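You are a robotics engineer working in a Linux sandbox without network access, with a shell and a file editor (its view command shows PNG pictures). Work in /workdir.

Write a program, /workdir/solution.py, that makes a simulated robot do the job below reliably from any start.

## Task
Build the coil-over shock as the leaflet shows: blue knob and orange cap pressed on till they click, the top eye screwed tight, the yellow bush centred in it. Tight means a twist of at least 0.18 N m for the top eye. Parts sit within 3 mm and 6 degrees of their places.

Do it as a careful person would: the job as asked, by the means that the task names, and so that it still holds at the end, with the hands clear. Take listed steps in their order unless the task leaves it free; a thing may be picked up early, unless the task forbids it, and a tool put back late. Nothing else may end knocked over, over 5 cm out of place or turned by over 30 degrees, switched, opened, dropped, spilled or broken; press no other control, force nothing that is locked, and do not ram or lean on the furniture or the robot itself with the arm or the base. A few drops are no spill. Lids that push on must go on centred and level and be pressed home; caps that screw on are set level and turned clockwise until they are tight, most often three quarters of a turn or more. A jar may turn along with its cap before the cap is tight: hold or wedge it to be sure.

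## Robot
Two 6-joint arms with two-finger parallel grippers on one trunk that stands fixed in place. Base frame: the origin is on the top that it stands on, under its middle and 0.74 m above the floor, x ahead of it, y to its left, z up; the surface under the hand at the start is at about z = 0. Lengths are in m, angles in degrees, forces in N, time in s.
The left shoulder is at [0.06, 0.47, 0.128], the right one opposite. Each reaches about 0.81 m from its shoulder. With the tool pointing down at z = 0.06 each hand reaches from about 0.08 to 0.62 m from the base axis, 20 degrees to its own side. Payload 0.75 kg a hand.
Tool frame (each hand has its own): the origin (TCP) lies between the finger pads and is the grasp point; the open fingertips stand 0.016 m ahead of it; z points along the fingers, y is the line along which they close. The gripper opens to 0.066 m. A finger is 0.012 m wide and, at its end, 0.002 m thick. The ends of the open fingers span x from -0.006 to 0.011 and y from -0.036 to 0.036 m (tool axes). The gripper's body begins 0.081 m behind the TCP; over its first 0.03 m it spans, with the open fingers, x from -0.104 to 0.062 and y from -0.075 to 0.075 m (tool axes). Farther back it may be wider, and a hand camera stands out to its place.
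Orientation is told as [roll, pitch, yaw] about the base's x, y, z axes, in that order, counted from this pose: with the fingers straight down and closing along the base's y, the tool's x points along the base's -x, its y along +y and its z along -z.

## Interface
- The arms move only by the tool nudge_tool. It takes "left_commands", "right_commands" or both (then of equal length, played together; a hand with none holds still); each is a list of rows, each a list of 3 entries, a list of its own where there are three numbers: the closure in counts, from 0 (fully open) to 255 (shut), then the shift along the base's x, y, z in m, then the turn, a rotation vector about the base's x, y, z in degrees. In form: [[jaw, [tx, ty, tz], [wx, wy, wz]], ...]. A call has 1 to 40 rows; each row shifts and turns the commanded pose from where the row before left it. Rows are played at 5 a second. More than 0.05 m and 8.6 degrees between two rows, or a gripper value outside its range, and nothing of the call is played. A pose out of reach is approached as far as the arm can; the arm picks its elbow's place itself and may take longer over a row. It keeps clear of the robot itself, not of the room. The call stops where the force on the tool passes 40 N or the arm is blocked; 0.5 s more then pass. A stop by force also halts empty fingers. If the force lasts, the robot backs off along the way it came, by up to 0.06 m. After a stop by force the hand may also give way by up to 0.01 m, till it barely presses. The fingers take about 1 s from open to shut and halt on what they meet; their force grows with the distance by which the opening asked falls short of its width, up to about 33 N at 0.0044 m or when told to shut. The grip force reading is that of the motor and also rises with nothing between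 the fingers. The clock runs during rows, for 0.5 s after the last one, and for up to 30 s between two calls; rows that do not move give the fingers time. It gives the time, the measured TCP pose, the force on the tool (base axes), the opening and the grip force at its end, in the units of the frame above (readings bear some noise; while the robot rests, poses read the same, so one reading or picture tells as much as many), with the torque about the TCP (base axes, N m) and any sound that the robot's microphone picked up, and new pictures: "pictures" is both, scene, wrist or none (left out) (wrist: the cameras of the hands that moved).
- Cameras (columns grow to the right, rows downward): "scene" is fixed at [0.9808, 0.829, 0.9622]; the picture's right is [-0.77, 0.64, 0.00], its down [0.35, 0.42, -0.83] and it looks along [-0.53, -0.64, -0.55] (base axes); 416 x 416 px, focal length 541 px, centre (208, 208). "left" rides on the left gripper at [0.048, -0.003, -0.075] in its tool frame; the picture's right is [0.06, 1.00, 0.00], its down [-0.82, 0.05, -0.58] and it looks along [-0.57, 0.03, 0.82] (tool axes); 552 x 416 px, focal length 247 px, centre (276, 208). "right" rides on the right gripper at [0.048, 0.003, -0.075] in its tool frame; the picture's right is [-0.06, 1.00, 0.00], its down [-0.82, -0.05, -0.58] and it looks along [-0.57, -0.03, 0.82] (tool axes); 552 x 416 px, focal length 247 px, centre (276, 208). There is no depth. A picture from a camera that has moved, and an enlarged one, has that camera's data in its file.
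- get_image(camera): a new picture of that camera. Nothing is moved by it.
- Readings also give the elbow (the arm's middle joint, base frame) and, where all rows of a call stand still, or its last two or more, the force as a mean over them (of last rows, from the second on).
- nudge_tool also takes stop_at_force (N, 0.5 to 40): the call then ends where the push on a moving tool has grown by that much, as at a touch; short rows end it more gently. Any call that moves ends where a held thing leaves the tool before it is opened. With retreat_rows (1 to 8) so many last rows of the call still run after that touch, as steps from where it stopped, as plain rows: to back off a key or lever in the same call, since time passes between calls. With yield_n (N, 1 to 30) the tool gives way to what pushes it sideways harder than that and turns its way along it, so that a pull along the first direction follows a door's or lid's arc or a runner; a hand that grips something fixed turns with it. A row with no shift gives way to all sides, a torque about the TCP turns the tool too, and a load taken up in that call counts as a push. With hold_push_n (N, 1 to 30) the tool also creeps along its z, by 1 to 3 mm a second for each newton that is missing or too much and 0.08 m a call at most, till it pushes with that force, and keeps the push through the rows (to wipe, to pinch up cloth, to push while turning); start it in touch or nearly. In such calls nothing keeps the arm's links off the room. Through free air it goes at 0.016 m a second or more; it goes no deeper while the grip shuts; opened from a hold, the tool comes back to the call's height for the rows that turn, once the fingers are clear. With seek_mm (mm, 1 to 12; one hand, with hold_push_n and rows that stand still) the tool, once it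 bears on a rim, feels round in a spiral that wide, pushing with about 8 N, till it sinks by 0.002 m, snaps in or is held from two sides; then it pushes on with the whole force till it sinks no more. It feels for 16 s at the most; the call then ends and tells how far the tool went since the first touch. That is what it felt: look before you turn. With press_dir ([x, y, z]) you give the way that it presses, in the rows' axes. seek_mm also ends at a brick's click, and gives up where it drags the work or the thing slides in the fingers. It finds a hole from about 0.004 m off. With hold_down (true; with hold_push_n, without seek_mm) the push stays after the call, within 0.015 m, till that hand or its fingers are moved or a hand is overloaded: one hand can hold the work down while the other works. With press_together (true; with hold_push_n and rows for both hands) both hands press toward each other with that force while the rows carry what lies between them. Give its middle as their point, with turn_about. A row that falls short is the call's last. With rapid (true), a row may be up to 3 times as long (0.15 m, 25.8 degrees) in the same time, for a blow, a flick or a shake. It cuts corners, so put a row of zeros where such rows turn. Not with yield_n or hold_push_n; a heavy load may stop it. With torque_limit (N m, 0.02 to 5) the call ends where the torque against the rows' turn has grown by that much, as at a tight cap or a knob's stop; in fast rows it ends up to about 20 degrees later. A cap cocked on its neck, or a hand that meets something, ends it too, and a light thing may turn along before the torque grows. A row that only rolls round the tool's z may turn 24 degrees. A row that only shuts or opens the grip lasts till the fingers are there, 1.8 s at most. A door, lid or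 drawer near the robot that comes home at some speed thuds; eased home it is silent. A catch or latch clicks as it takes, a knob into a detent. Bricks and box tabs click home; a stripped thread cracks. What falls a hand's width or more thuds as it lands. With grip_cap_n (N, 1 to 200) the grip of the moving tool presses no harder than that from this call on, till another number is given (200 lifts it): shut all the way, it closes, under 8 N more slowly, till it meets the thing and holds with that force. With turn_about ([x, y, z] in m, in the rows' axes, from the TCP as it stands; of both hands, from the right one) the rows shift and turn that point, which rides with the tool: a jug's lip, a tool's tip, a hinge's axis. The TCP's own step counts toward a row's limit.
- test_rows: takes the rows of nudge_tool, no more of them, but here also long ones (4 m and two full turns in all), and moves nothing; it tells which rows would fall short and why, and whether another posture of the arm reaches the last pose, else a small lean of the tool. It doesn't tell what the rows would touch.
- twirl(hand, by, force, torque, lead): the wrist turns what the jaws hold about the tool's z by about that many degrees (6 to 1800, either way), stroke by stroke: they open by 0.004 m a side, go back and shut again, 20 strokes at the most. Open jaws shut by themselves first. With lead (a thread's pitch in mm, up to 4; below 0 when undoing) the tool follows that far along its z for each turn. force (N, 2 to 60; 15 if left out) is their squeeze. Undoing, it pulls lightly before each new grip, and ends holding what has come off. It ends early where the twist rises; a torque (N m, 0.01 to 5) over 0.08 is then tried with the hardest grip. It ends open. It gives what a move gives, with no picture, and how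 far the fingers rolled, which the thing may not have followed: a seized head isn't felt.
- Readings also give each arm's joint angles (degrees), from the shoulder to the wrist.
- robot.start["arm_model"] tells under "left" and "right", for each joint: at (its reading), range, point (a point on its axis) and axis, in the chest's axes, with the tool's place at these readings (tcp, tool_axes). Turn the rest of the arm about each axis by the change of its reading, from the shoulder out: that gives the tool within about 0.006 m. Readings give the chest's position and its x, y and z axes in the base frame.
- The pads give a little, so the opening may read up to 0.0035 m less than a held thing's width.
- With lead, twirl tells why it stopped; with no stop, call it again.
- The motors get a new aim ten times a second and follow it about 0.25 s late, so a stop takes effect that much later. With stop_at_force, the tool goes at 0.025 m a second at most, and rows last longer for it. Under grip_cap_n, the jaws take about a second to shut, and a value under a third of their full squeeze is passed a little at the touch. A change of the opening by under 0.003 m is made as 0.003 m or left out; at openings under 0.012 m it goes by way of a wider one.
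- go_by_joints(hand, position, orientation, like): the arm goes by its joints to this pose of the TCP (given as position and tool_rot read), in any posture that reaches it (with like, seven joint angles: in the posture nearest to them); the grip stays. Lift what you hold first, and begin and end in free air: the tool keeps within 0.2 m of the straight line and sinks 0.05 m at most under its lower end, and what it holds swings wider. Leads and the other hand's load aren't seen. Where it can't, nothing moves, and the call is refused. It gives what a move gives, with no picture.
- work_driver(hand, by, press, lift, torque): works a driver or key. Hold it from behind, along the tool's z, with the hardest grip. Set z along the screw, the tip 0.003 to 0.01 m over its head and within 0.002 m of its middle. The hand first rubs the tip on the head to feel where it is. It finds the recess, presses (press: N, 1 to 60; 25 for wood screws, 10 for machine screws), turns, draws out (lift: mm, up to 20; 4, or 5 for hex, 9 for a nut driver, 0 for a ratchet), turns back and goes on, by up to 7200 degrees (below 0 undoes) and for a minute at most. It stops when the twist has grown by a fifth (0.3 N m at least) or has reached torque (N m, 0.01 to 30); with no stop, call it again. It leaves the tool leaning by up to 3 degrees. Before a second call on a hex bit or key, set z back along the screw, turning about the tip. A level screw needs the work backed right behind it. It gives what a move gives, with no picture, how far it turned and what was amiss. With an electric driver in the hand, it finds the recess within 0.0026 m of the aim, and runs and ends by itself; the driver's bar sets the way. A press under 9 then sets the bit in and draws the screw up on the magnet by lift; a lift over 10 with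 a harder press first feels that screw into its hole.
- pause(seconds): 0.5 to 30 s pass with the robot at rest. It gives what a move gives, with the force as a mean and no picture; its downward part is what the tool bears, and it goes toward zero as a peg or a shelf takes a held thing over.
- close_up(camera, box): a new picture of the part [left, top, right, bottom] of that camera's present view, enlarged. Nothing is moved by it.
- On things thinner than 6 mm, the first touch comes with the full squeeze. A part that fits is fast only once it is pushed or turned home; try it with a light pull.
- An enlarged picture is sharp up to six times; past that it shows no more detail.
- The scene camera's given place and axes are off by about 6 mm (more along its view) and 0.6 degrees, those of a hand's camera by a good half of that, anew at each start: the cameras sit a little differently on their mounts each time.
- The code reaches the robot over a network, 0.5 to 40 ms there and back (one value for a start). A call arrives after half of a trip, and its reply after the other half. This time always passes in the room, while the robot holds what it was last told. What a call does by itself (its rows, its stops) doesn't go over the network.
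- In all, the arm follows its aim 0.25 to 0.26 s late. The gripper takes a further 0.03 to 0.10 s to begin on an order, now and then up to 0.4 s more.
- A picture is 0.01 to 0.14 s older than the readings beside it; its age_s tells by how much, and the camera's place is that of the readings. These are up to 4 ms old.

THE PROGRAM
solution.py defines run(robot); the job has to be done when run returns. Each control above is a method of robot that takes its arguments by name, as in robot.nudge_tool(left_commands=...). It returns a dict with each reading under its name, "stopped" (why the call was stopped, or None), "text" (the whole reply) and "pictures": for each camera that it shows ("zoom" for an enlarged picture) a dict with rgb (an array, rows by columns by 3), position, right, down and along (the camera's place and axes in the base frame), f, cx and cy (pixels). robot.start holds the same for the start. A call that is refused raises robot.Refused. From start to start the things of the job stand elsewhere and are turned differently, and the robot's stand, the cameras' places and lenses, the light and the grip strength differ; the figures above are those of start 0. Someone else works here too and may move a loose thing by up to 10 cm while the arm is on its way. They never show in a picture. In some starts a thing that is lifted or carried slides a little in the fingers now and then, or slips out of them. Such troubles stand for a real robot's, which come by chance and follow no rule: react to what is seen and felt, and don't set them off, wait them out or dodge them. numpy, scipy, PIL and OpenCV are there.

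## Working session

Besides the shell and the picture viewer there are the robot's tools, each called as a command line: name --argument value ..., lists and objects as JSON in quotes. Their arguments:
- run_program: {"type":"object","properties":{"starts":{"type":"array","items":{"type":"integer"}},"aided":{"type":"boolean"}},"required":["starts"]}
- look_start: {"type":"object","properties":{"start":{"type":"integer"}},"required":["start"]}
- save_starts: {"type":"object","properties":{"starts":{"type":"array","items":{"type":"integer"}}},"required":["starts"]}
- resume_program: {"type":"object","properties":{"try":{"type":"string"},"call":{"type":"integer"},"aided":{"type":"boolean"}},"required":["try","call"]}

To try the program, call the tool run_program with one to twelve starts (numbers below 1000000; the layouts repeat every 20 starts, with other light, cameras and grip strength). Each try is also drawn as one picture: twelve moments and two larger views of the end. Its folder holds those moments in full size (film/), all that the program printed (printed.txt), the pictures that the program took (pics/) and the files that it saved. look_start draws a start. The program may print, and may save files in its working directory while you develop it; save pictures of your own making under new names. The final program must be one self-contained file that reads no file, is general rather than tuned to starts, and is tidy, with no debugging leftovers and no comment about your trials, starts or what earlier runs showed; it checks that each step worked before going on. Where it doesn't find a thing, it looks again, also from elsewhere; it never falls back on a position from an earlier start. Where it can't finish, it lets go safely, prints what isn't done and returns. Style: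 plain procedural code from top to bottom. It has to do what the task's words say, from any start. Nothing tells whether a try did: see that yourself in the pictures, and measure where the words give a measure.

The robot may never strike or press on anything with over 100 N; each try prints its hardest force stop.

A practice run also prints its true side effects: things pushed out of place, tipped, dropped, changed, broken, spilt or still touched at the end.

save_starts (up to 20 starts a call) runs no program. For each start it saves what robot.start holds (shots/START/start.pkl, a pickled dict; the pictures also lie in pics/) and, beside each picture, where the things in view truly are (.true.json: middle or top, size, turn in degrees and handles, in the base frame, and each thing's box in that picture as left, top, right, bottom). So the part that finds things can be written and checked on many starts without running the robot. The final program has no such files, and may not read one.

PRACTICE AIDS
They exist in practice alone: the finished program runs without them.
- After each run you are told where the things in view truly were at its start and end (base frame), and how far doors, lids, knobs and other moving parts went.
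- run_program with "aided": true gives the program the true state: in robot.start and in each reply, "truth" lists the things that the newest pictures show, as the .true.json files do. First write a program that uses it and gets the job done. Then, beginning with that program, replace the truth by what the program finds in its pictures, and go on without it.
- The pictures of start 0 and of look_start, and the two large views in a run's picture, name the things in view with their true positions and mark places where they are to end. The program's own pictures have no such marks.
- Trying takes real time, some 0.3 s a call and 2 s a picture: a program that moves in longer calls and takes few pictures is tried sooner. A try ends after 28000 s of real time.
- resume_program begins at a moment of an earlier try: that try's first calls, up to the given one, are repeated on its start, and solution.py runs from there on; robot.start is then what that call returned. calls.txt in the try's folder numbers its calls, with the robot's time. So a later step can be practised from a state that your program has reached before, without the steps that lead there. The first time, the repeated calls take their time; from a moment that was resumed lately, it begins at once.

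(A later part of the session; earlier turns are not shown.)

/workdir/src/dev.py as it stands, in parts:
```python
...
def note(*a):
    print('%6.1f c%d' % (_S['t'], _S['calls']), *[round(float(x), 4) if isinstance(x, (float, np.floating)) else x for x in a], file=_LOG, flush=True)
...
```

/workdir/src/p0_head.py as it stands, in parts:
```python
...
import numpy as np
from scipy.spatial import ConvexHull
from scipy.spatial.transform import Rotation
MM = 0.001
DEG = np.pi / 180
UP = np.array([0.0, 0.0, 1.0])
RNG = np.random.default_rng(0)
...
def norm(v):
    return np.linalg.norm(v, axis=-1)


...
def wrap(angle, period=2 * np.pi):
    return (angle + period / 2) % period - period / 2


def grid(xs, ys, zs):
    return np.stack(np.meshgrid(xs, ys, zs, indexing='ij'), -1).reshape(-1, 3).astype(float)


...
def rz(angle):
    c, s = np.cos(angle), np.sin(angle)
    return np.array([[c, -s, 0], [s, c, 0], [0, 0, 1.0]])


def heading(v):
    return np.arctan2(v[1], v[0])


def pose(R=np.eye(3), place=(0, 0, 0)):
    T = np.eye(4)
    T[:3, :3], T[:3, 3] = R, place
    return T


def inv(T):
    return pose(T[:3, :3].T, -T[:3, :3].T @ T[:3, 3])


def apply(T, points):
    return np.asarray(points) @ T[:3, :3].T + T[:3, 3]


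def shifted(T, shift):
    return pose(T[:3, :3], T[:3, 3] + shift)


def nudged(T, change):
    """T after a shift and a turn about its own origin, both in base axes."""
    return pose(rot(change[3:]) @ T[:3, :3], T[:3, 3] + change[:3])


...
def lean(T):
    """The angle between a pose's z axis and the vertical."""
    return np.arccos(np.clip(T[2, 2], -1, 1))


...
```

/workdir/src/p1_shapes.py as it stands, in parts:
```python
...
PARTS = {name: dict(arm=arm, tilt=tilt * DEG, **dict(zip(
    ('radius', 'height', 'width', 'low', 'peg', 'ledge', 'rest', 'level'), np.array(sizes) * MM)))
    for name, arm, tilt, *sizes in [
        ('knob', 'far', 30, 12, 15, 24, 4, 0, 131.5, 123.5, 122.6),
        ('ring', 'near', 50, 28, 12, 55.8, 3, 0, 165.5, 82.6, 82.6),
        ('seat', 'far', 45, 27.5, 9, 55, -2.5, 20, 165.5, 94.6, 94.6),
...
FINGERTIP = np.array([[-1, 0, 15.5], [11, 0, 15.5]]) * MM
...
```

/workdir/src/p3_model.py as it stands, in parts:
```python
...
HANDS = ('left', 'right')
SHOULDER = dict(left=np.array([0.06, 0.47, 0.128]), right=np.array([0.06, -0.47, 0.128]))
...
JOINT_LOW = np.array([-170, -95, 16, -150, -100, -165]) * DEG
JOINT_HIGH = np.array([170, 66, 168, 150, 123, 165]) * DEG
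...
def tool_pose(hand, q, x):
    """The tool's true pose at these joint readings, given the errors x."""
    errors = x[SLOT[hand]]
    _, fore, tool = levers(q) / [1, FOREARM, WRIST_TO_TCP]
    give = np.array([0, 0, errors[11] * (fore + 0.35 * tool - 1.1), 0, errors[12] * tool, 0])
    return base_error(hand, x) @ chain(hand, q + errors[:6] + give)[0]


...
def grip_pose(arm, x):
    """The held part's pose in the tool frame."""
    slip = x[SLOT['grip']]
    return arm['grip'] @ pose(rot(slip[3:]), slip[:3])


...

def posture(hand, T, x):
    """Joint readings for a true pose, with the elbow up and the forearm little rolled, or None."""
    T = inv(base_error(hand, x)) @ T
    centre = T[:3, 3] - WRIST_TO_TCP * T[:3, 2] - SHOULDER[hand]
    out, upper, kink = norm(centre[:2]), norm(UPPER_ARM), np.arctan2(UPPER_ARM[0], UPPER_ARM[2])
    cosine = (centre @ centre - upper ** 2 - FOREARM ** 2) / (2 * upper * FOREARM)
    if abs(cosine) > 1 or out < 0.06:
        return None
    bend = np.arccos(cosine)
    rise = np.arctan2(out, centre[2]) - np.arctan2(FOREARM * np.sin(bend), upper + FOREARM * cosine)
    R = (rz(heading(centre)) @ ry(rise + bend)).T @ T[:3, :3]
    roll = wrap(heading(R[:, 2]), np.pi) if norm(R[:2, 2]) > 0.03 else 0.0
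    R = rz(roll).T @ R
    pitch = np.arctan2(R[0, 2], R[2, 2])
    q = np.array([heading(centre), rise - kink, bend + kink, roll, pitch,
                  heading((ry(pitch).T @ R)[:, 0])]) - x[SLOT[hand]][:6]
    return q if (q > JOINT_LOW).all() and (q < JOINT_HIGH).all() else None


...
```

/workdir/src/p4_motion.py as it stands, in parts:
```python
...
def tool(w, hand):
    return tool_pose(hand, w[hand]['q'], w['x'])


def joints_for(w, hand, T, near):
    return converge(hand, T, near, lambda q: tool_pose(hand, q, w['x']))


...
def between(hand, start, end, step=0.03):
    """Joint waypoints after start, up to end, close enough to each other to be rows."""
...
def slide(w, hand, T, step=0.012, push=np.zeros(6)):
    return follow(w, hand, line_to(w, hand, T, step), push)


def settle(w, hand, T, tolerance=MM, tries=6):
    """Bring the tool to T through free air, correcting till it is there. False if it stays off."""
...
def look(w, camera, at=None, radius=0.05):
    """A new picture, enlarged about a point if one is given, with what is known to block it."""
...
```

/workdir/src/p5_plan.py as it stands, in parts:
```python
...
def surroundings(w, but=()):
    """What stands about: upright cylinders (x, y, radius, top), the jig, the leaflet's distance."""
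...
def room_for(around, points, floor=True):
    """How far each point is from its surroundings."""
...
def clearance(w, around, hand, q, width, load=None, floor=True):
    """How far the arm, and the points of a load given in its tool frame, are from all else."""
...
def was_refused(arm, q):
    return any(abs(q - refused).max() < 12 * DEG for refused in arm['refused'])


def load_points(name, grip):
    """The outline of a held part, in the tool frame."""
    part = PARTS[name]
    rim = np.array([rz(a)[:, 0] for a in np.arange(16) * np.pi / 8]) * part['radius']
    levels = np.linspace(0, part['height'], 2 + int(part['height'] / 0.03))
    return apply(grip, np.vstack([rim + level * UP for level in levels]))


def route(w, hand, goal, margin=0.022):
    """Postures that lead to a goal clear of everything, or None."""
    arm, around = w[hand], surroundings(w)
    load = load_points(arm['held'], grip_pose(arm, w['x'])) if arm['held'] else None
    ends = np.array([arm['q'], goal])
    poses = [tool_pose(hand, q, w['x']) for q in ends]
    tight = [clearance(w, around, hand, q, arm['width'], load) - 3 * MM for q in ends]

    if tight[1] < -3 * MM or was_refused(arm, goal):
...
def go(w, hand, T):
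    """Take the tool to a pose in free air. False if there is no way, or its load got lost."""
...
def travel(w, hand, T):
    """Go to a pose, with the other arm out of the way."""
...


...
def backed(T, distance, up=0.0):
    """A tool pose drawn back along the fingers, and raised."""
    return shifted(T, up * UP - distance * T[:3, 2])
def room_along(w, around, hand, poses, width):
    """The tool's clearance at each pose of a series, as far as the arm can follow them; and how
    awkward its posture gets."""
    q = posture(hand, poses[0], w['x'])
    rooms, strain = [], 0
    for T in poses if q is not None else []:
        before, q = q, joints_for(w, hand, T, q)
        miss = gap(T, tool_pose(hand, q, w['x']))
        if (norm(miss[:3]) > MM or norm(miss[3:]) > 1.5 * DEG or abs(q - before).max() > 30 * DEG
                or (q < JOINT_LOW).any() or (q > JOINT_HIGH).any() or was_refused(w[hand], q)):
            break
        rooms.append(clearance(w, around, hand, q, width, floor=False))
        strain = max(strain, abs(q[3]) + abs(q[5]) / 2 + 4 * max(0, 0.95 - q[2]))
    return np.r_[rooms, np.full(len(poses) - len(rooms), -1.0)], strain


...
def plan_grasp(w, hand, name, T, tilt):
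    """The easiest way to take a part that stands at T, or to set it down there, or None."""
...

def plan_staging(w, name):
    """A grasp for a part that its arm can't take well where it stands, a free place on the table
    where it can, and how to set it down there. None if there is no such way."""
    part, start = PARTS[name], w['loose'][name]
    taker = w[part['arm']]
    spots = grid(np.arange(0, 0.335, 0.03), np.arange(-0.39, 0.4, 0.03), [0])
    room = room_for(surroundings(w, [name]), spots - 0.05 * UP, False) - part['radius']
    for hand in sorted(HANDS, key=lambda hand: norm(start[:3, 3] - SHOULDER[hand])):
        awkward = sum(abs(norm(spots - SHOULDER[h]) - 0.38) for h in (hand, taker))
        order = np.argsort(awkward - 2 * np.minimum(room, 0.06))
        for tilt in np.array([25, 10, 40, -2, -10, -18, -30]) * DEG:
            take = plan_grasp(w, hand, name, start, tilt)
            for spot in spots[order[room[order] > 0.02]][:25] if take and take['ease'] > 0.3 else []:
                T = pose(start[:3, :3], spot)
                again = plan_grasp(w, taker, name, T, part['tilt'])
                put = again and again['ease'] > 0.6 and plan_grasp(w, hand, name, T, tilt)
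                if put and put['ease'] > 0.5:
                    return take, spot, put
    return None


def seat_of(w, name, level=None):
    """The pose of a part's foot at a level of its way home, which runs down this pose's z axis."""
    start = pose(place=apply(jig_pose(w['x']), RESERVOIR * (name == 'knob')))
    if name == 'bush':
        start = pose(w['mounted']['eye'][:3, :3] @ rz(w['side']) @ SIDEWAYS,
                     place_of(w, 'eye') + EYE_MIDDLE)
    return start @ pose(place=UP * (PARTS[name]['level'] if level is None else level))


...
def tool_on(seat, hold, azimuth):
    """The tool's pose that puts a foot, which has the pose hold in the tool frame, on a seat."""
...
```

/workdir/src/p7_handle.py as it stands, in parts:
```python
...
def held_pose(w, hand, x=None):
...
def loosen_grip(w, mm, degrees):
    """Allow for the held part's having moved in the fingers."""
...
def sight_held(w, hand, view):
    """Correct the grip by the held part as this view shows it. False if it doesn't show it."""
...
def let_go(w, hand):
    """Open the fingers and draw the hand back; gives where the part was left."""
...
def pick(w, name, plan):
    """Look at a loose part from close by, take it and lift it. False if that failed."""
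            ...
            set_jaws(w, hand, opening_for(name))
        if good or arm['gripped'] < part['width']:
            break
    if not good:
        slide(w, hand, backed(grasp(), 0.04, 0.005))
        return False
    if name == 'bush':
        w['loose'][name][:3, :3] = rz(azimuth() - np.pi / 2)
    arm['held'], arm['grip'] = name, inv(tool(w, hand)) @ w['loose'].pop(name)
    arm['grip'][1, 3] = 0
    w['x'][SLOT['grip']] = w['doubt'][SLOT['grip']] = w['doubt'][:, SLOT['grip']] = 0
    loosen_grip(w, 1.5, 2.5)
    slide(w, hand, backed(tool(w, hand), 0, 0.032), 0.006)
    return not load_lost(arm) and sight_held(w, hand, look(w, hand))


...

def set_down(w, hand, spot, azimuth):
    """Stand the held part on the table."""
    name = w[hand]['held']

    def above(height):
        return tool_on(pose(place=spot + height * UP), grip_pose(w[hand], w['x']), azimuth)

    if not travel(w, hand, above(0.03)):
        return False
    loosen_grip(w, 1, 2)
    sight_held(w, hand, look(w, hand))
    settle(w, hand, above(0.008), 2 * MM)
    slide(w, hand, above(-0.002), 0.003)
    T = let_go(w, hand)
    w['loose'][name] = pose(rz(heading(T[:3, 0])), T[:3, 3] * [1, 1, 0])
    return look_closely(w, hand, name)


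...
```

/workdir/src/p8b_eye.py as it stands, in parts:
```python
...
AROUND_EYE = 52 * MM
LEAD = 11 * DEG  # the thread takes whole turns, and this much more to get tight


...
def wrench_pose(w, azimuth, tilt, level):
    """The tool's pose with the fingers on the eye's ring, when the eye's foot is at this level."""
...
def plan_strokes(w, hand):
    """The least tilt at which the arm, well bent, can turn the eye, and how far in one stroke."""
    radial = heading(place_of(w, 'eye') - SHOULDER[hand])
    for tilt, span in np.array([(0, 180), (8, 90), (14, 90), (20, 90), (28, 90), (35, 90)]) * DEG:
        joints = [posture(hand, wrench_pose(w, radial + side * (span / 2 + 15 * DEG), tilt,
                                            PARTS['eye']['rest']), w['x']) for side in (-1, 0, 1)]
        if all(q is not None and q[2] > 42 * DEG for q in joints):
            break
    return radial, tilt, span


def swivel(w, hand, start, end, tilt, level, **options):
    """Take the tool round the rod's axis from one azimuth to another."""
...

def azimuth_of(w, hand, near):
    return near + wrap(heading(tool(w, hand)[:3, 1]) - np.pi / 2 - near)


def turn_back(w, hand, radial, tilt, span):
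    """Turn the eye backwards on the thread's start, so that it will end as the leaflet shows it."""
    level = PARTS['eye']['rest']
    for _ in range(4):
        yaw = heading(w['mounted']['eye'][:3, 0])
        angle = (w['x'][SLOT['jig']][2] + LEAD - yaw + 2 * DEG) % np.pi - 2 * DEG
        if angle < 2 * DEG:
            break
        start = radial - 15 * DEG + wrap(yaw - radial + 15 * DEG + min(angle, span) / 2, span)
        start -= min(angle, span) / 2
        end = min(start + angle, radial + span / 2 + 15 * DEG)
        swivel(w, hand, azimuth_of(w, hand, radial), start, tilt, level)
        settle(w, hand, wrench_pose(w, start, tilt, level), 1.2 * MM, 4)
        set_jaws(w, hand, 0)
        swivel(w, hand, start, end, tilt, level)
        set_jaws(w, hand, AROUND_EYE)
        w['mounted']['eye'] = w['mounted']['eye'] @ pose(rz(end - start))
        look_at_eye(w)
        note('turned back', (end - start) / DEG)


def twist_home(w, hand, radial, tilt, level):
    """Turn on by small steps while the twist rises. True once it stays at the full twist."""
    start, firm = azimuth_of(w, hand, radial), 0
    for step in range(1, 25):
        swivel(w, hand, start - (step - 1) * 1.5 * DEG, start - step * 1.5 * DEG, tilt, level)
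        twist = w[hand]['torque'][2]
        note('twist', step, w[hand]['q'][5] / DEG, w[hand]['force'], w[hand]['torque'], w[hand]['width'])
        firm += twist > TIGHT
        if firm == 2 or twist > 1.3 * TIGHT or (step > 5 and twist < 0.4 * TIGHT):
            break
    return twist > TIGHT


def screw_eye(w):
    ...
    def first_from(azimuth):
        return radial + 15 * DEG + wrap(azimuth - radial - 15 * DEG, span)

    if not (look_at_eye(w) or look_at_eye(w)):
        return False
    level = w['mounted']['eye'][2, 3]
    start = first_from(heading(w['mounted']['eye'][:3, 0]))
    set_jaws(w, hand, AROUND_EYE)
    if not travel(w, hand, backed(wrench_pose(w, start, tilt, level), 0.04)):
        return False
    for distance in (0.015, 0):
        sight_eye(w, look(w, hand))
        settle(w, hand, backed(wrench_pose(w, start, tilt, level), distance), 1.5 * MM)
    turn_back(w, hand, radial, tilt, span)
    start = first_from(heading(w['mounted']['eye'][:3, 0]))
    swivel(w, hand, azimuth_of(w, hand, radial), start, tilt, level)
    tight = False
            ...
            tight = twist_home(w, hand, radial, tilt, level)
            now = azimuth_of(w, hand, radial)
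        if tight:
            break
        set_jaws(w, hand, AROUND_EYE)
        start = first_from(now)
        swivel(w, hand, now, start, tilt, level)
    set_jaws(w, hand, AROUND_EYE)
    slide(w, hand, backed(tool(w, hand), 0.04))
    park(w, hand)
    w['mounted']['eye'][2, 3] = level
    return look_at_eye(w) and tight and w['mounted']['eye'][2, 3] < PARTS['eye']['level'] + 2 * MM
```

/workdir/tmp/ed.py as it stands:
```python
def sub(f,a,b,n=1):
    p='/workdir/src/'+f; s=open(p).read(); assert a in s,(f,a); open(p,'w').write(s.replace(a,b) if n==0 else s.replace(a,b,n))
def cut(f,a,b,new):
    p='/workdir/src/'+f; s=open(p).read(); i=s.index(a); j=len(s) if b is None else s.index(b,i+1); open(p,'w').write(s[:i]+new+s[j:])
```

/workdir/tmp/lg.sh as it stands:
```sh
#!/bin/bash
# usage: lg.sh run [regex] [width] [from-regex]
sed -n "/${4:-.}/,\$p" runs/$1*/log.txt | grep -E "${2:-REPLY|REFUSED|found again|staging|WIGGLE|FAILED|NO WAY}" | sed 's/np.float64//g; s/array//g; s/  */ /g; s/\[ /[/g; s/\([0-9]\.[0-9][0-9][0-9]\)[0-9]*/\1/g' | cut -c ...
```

```bash
cd /workdir && cp -r src old/src_ctx5 && python3 - <<'E'
exec(open('tmp/ed.py').read())
sub('p0_head.py',"from scipy.spatial import ConvexHull","from scipy.sparse.csgraph import dijkstra\nfrom scipy.spatial import ConvexHull")
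cut('p5_plan.py','def route(','def go(','''def waypoints(w, hand, ends, count):
    """Postures to go by: above both ends, and at random between them with any load upright."""
    found = []
    for q in ends:
        for _ in range(7):
            q = joints_for(w, hand, shifted(tool_pose(hand, q, w['x']), 0.04 * UP), q)
            found.append(q)
    for mix, scatter in RNG.random((count, 2)):
        q = [mix, 1 - mix] @ ends + scatter * RNG.normal(size=6) * [0.5, 0.6, 0.5, 0.3, 0.5, 0.5]
        if w[hand]['held']:
            T = tool_pose(hand, q, w['x'])
            righting = np.cross((T @ grip_pose(w[hand], w['x']))[:3, 2], UP)
            q = joints_for(w, hand, nudged(T, np.r_[0, 0, 0, righting]), q)
        found.append(q)
    return [q for q in found if within_limits(q) and abs(q[4]) > 8 * DEG]


def shortest_way(hand, stops, allowed):
    """The shortest series of stops from the first to the second by allowed postures, or None."""
    cost = norm((stops[:, None] - stops) * [1, 1, 1, 0.5, 0.5, 0.3]) + 0.15
    checked = set()
    for _ in range(400):
        before, way = dijkstra(cost, indices=0, return_predecessors=True)[1], [1]
        if before[1] < 0:
            break
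        while way[0]:
            way.insert(0, before[way[0]])
        for a, b in sorted(set(zip(way, way[1:])) - checked):
            if not all(map(allowed, RNG.permutation(between(hand, stops[a], stops[b], 0.02)))):
                cost[a, b] = cost[b, a] = np.inf
                break
            checked.add((a, b))
        else:
            return stops[way]
    return None


def route(w, hand, goal, margin=0.022):
    """Postures that lead to a goal clear of everything, or None. As far as it can be, a load is
    carried upright, low and over the middle of the table."""
    arm, around, ends = w[hand], surroundings(w), np.array([w[hand]['q'], goal])
    load = load_points(arm['held'], grip_pose(arm, w['x'])) if arm['held'] else None
    tight = [clearance(w, around, hand, q, arm['width'], load) - 3 * MM for q in ends]
    if tight[1] < -3 * MM or was_refused(arm, goal):
        return None

    def exposure(q):
        if not arm['held']:
            return np.zeros(3)
        T = tool_pose(hand, q, w['x']) @ grip_pose(arm, w['x'])
        return np.array([lean(T), abs(apply(around['jig'], T[:3, 3])[1]), T[2, 3]])

    def allowed(q):
        need = min(margin, *(tight + 0.015 * norm(ends - q)))
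        return ((exposure(q) < limits).all() and (norm(q - ends[0]) < 0.4 or not was_refused(arm, q))
                and clearance(w, around, hand, q, arm['width'], load) > need)

    for count, leeway in ((0, 1), (150, 1), (300, 2), (300, 15)):
        limits = np.max([[0, 0.1, 0.12], *map(exposure, ends)], 0)
        limits += leeway * np.array([12 * DEG, 0.02, 0.03])
        stops = [*ends, *filter(allowed, waypoints(w, hand, ends, count))]
        way = shortest_way(hand, np.array(stops), allowed)
        if way is not None:
            note('route', count, leeway, len(way)) if count else None
            return [q for a, b in zip(way, way[1:])
                    for q in np.linspace(a, b, int(abs(b - a).max() / (50 * DEG)) + 2)[1:]]
    return None


''')
sub('p5_plan.py',"            note('route', count, leeway, len(way)) if count else None\n","            note('route', count, leeway, len(way))\n")
sub('p5_plan.py',"""                or (q < JOINT_LOW).any() or (q > JOINT_HIGH).any() or was_refused(w[hand], q)):""","""                or not within_limits(q) or was_refused(w[hand], q)):""")
sub('p3_model.py',"    return q if (q > JOINT_LOW).all() and (q < JOINT_HIGH).all() else None","    return q if within_limits(q) else None")
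sub('p3_model.py',"def posture(",'''def within_limits(q):
    return (q > JOINT_LOW).all() and (q < JOINT_HIGH).all()


def posture(''')
cut('p5_plan.py','def plan_staging(','def seat_of(','''def plan_fetch(w, name, T):
    """The grasp with which a part that stands at T can be mounted; None if that is too hard."""
    plan = plan_grasp(w, w[PARTS[name]['arm']], name, T, PARTS[name]['tilt'])
    return plan if plan and plan['ease'] > 0.15 else None


def free_places(w, hand, name, start, tilt):
    """Spots on the table, the handiest first, to which a hand can bring a part from its pose start
    and where it can be fetched well; each with the azimuth in which to set it down."""
    spots = np.r_[[start[:3, 3] * [1, 1, 0]],
                  grid(np.arange(0.03, 0.335, 0.03), np.arange(-0.39, 0.4, 0.03), [0])]
    room = room_for(surroundings(w, [name]), spots + MM * UP, False) - PARTS[name]['radius']
    awkward = sum(abs(norm(spots - SHOULDER[h]) - 0.38) for h in (hand, w[PARTS[name]['arm']]))
    awkward += 0.5 * norm(spots - spots[0]) - 2 * np.minimum(room, 0.06)
    awkward[0] = -1
    order = np.argsort(awkward)
    for spot in spots[order[room[order] > 0.012]][:40]:
        T = pose(rz(heading(start[:3, 0])), spot)
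        again = plan_fetch(w, name, T)
        put = again and again['ease'] > 0.55 and plan_grasp(w, hand, name, T, tilt)
        if put and put['ease'] > 0.5:
            yield spot, put['azimuth']


def plan_staging(w, name):
    """Any grasp with which a part can be brought to a better place, or None."""
    start = w['loose'][name]
    for hand in sorted(HANDS, key=lambda hand: norm(start[:3, 3] - SHOULDER[hand])):
        for tilt in np.array([25, 10, 40, -2, -10, -18, -30]) * DEG:
            plan = plan_grasp(w, hand, name, start, tilt)
            if plan and plan['ease'] > 0.2 and next(free_places(w, hand, name, start, tilt), None):
                return plan
    return None


''')
cut('p7_handle.py','def set_down(',None,'''def has_slid(w, hand):
    """Whether the held part hangs too low in the fingers to be carried safely."""
    part = PARTS[w[hand]['held']]
    tips = apply(inv(grip_pose(w[hand], w['x'])), FINGERTIP)[:, 2].min()
    return tips > max(part['low'], MM) + max(3.2 * MM, 0.08 * part['height'])


def set_down(w, hand):
    """Stand the held part on the table, where it can be fetched well. False if there's no way."""
    name = w[hand]['held']

    def above(height):
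        return tool_on(pose(place=spot + height * UP), grip_pose(w[hand], w['x']), azimuth)

    for spot, azimuth in free_places(w, hand, name, held_pose(w, hand), w[hand]['tilt']):
        if abs(wrap(azimuth_of(w, hand, azimuth) - azimuth)) < 25 * DEG:
            azimuth = azimuth_of(w, hand, azimuth)
        note('set down', name, spot, azimuth / DEG)
        if travel(w, hand, above(0.03)):
            break
    else:
        return False
    loosen_grip(w, 1, 2)
    sight_held(w, hand, look(w, hand))
    settle(w, hand, above(0.008), 2 * MM)
    slide(w, hand, above(-0.002), 0.003)
    T = let_go(w, hand)
    w['loose'][name] = pose(rz(heading(T[:3, 0])), T[:3, 3] * [1, 1, 0])
    return True


def make_room(w, name):
    """Move away the loose part that is most in the way of another."""
    def hindrance(other):
        return PARTS[other]['height'] - norm(w['loose'][other][:3, 3] - w['loose'][name][:3, 3])

    other = max(set(w['loose']) - {name}, key=hindrance, default=None)
    plan = other and plan_staging(w, other)
    return bool(plan) and pick(w, other, plan) and set_down(w, plan['hand'])
''')
sub('p7_handle.py',"    arm['held'], arm['grip'] = name, inv(tool(w, hand)) @ w['loose'].pop(name)\n","    arm['held'], arm['tilt'] = name, plan['tilt']\n    arm['grip'] = inv(tool(w, hand)) @ w['loose'].pop(name)\n")
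cut('p8b_eye.py','def azimuth_of(','def twist_home(','')
sub('p4_motion.py','def joints_for(','''def azimuth_of(w, hand, near):
    """The azimuth that the tool faces, counted so that it lies near a given one."""
    return near + wrap(heading(tool(w, hand)[:3, 1]) - np.pi / 2 - near)


def joints_for(''')
sub('p8b_eye.py',"LEAD = 11 * DEG  # the thread takes whole turns, and this much more to get tight\n","ABOVE_EYE = 36 * MM\n")
sub('p8b_eye.py',"""    turn_back(w, hand, radial, tilt, span)
    start = first_from(heading(w['mounted']['eye'][:3, 0]))
    swivel(w, hand, azimuth_of(w, hand, radial), start, tilt, level)
""","")
sub('p8b_eye.py',"""        joints = [posture(hand, wrench_pose(w, radial + side * (span / 2 + 15 * DEG), tilt,
                                            PARTS['eye']['rest']), w['x']) for side in (-1, 0, 1)]
        if all(q is not None and q[2] > 42 * DEG for q in joints):
""","""        poses = [wrench_pose(w, radial + side * (span / 2 + 15 * DEG), tilt, PARTS['eye']['rest'])
                 for side in (-1, 0, 1)]
        joints = [posture(hand, backed(T, ABOVE_EYE + 2 * MM), w['x']) for T in poses]
        if all(q is not None and q[2] > 28 * DEG for q in joints):
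""")
sub('p8b_eye.py',"tilt, level), 0.04)):","tilt, level), ABOVE_EYE)):")
sub('p8b_eye.py',"backed(tool(w, hand), 0.04))","backed(tool(w, hand), ABOVE_EYE))")
E
grep -n "strokes" runs/03[04]_*/log.txt | cut -c1-90
```

```text
runs/030_start0/log.txt:618: 630.6 c547 strokes right 0.0 180.0
runs/030_start2/log.txt:641: 694.1 c608 strokes left 0.0 180.0
runs/030_start5/log.txt:577: 591.9 c523 strokes right 8.0 90.0
runs/030_start6/log.txt:550: 577.2 c500 strokes right 0.0 180.0
runs/034_start27/log.txt:561: 642.0 c539 strokes left 0.0 180.0
runs/034_start27/log.txt:565: 644.4 c541 strokes left 0.0 180.0
runs/034_start28/log.txt:569: 605.8 c512 strokes left 0.0 180.0
runs/034_start31/log.txt:553: 598.9 c509 strokes right 8.0 90.0
runs/034_start36/log.txt:560: 620.1 c538 strokes right 0.0 180.0
```

```bash
cd /workdir && for r in runs/03[04]_*; do echo $(basename $r) $(grep -E "measured [a-z]+ \[" $r/log.txt | sed -E 's/.*measured ([a-z]{3})[a-z]* /\1/; s/\[ */[/; s/ *\]/]/; s/([0-9]\.[0-9])[0-9]/\1/g; s/  */ /g' | tr '\n' ' '); done
```

```text
030_start0 kno[0.4 0.0] rin[-0.3 -0.5] sea[-0.0 -0.6] hel[0.2 0.5] cou[0.1 -0.6] cap[0.3 0.2] pac[0.1 0.8] con[0.1 -0.4] spr[0.4 0.0] per[-0.1 -0.9] bus[10.2 11.7] bus[-0.1 1.0]
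030_start1
030_start2 kno[0.5 0.8] rin[-0.5 -0.0] sea[-0.6 -0.9] hel[0.2 0.2] cou[-0.6 -0.] cap[0.3 0.6] pac[0.1 0.7] con[-0.0 0.1] spr[-0.1 0.5] per[-0.2 -0.8] bus[9.3 10.7] bus[-0.9 -0.7]
030_start4 kno[0.2 -0.0] rin[-0.2 -0.2] sea[-0.3 -0.1] hel[1.1 0.1] cou[-0.5 0.2] cap[0.5 0.6] pac[0.1 0.6] con[0.3 0.4] spr[0.9 0.5] per[-0.2 -0.8]
030_start5 kno[0.3 0.2] rin[-0.3 -0.7] sea[-0.3 0.2] hel[1.0 0.4] cou[-0.4 -0.6] cap[0.3 0.2] pac[0.3 0.1] con[-0.2 -0.6] spr[1. 0.2] per[0.2 -0.9] bus[12.7 13.7] bus[-0.1 0.3]
030_start6 kno[0.7 -0.1] rin[-0.3 -1.2] sea[-0.4 -0.2] hel[1.0 0.5] cou[-1.0] cap[0.2 0.2] pac[0.6 0.7] con[0.8 -0.6] spr[1.1 0.5] per[-0.0 -0.7] bus[9.9 9.7] bus[-1.7 -0.8]
034_start27 kno[0.1 0.9] rin[-0.2 -1.0] sea[-2. -2.2] hel[0.6 0.1] cou[-0.8 -0.4] cap[0.2 0.8] pac[0.0 0.9] con[0.2 -0.0] spr[0.1 1.0] per[-0.0 -0.2]
034_start28 kno[1.0 0.1] rin[0.1 -0.5] sea[-0.6 -1.2] hel[0.2 0.6] cou[-0.8 -1.1] cap[0.2 0.0] pac[0.2 0.1] con[0.0 -0.0] spr[0.0 0.3] per[-0.3 -0.5] bus[10.9 14.0] bus[-4.9 -2.3] bus[-1.4 -2.4] bus[-4.3 -0.9] bus[0.8 1.0]
034_start29
034_start31 kno[0.6 0.3] rin[-0.1 -0.5] sea[-0.1 -0.5] hel[1.7 0.4] cou[-0.2 -0.0] cap[0.4 0.4] pac[0.7 0.5] con[0.3 0.3] spr[1.2 0.5] per[-0.3 -0.2] bus[12.4 12.0] bus[-3.4 -3.5] bus[-5.2 2.5] bus[0.4 1.2]
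034_start35 kno[0.2 0.0]
034_start36 kno[0.6 0.0] rin[-0.1 0.1] sea[-0.4 -0.7] hel[0.5 0.2] cou[0.3 -0.9] cap[0.5 0.3] pac[0.3 0.6] con[0.5 0.3] spr[1.2 0.5] per[-0.5 -0.5] bus[12.0 13.4] bus[-0.4 0.0]
```

```bash
cd /workdir && tmp/lg.sh 034_start28 "measured|pushed|push plans|mounted bush|settle" 150 "STEP onbush" | cut -d' ' -f3- ; ls runs/034_start28/see | grep mounted_bush | tr '\n' ' '; python3 tmp/mont.py tmp/o.png 4 0.55 $(ls runs/034_start28/see/*mounted_bush* | sed -n 3,10p)
```

```text
c623 see#270 scene mounted bush OK sc0.84 rk1.49 su7.3 n69 [10.06 -2.28 -0.19 1.21 3.67 0.15]
c623 see#271 right mounted bush OK sc0.81 rk1.38 su8.0 n98 [12.74 -4.86 -0.9 0.87 2.71 -0.15]
c623 measured bush [10.92 14.08]
c623 push plans [((0.68), 'left'), ((0.79), 'left'), ((1.1), 'left'), ((0.06), 'right'), ((0.1), 'right'), ((0.35), 'right')]
c632 settle 4 [-0.22 0.82 -0.47 0.01 0.22 -0.09] [-0.05 -0.06 -0.06 0. 0.11 0. ]
c633 pushed 0 1.424 [6.1 10.4 4.6]
c634 pushed 3 -4.795 [6.8 10.9 5.5]
c638 see#274 scene mounted bush OK sc0.87 rk1.51 su0.9 n91 [-4.58 1.86 -0.34 -0.09 -0.28 -0. ]
c638 see#275 right mounted bush OK sc0.82 rk1.43 su0.3 n37 [-2.3 0.33 0.14 -0.16 -0.48 -0.22]
c638 measured bush [-4.98 -2.38]
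c638 push plans [((0.3), 'left'), ((0.27), 'left'), ((0.6), 'left'), ((0.57), 'right')]
c648 settle 1 [-0.6 0.38 -0.24 0.1 -0.24 -0.06] [0.06 0.03 -0.04 0. -0.01 0. ]
c649 pushed 0 0.966 [-3.4 6.3 -4.3]
c650 pushed 3 -1.966 [1.4 -2.4 1.1]
c654 see#278 scene mounted bush OK sc0.93 rk1.58 su0.3 n41 [1.59 0.02 -0.19 -0.05 -0.14 -0.27]
c654 see#279 left mounted bush OK sc0.87 rk1.43 su0.2 n35 [2.29 -0.76 0. -0.01 -0.03 0.11]
c654 measured bush [-1.48 -2.4 ]
c654 push plans [((0.73), 'left'), ((0.83), 'left'), ((1.16), 'left'), ((0.35), 'right'), ((0.37), 'right'), ((0.57), 'right')]
c669 settle 5 [-0.59 0.31 -1.69 -0.05 0.21 0.1 ] [0.01 -0.08 -0.03 0. -0.04 0. ]
c670 pushed 0 1.789 [6.9 12.3 6.3]
c671 pushed 3 -3.977 [0.5 1.1 -2.7]
c675 see#282 scene mounted bush OK sc0.85 rk1.49 su0.7 n91 [-3.93 1.64 -0.32 -0.09 -0.29 -0.22]
c675 see#283 right mounted bush OK sc0.83 rk1.42 su0.2 n37 [-1.06 -0.1 -0.17 0.06 0.18 -0.37]
c675 measured bush [-4.3 -0.95]
c675 push plans [((0.3), 'left'), ((0.27), 'left'), ((0.6), 'left'), ((0.56), 'right')]
c686 settle 2 [0.05 0.48 1.07 0.1 0.03 -0.03] [-0.03 0.05 0.06 0. -0.22 0. ]
c687 pushed 0 0.483 [-2.9 7. -5.7]
c691 see#286 scene mounted bush OK sc0.90 rk1.60 su0.2 n52 [-0.68 0.68 -0.25 -0.03 -0.11 -0.34]
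c691 see#287 left mounted bush OK sc0.81 rk1.31 su0.1 n34 [-1.03 0.41 -0.02 0.03 0.09 -0.41]
c691 measured bush [0.88 1.09]
270_mounted_bush.jpg 271_mounted_bush.jpg 274_mounted_bush.jpg 275_mounted_bush.jpg 278_mounted_bush.jpg 279_mounted_bush.jpg 282_mounted_bush.jpg 283_mounted_bush.jpg 286_mounted_bush.jpg 287_mounted_bush.jpg 
```

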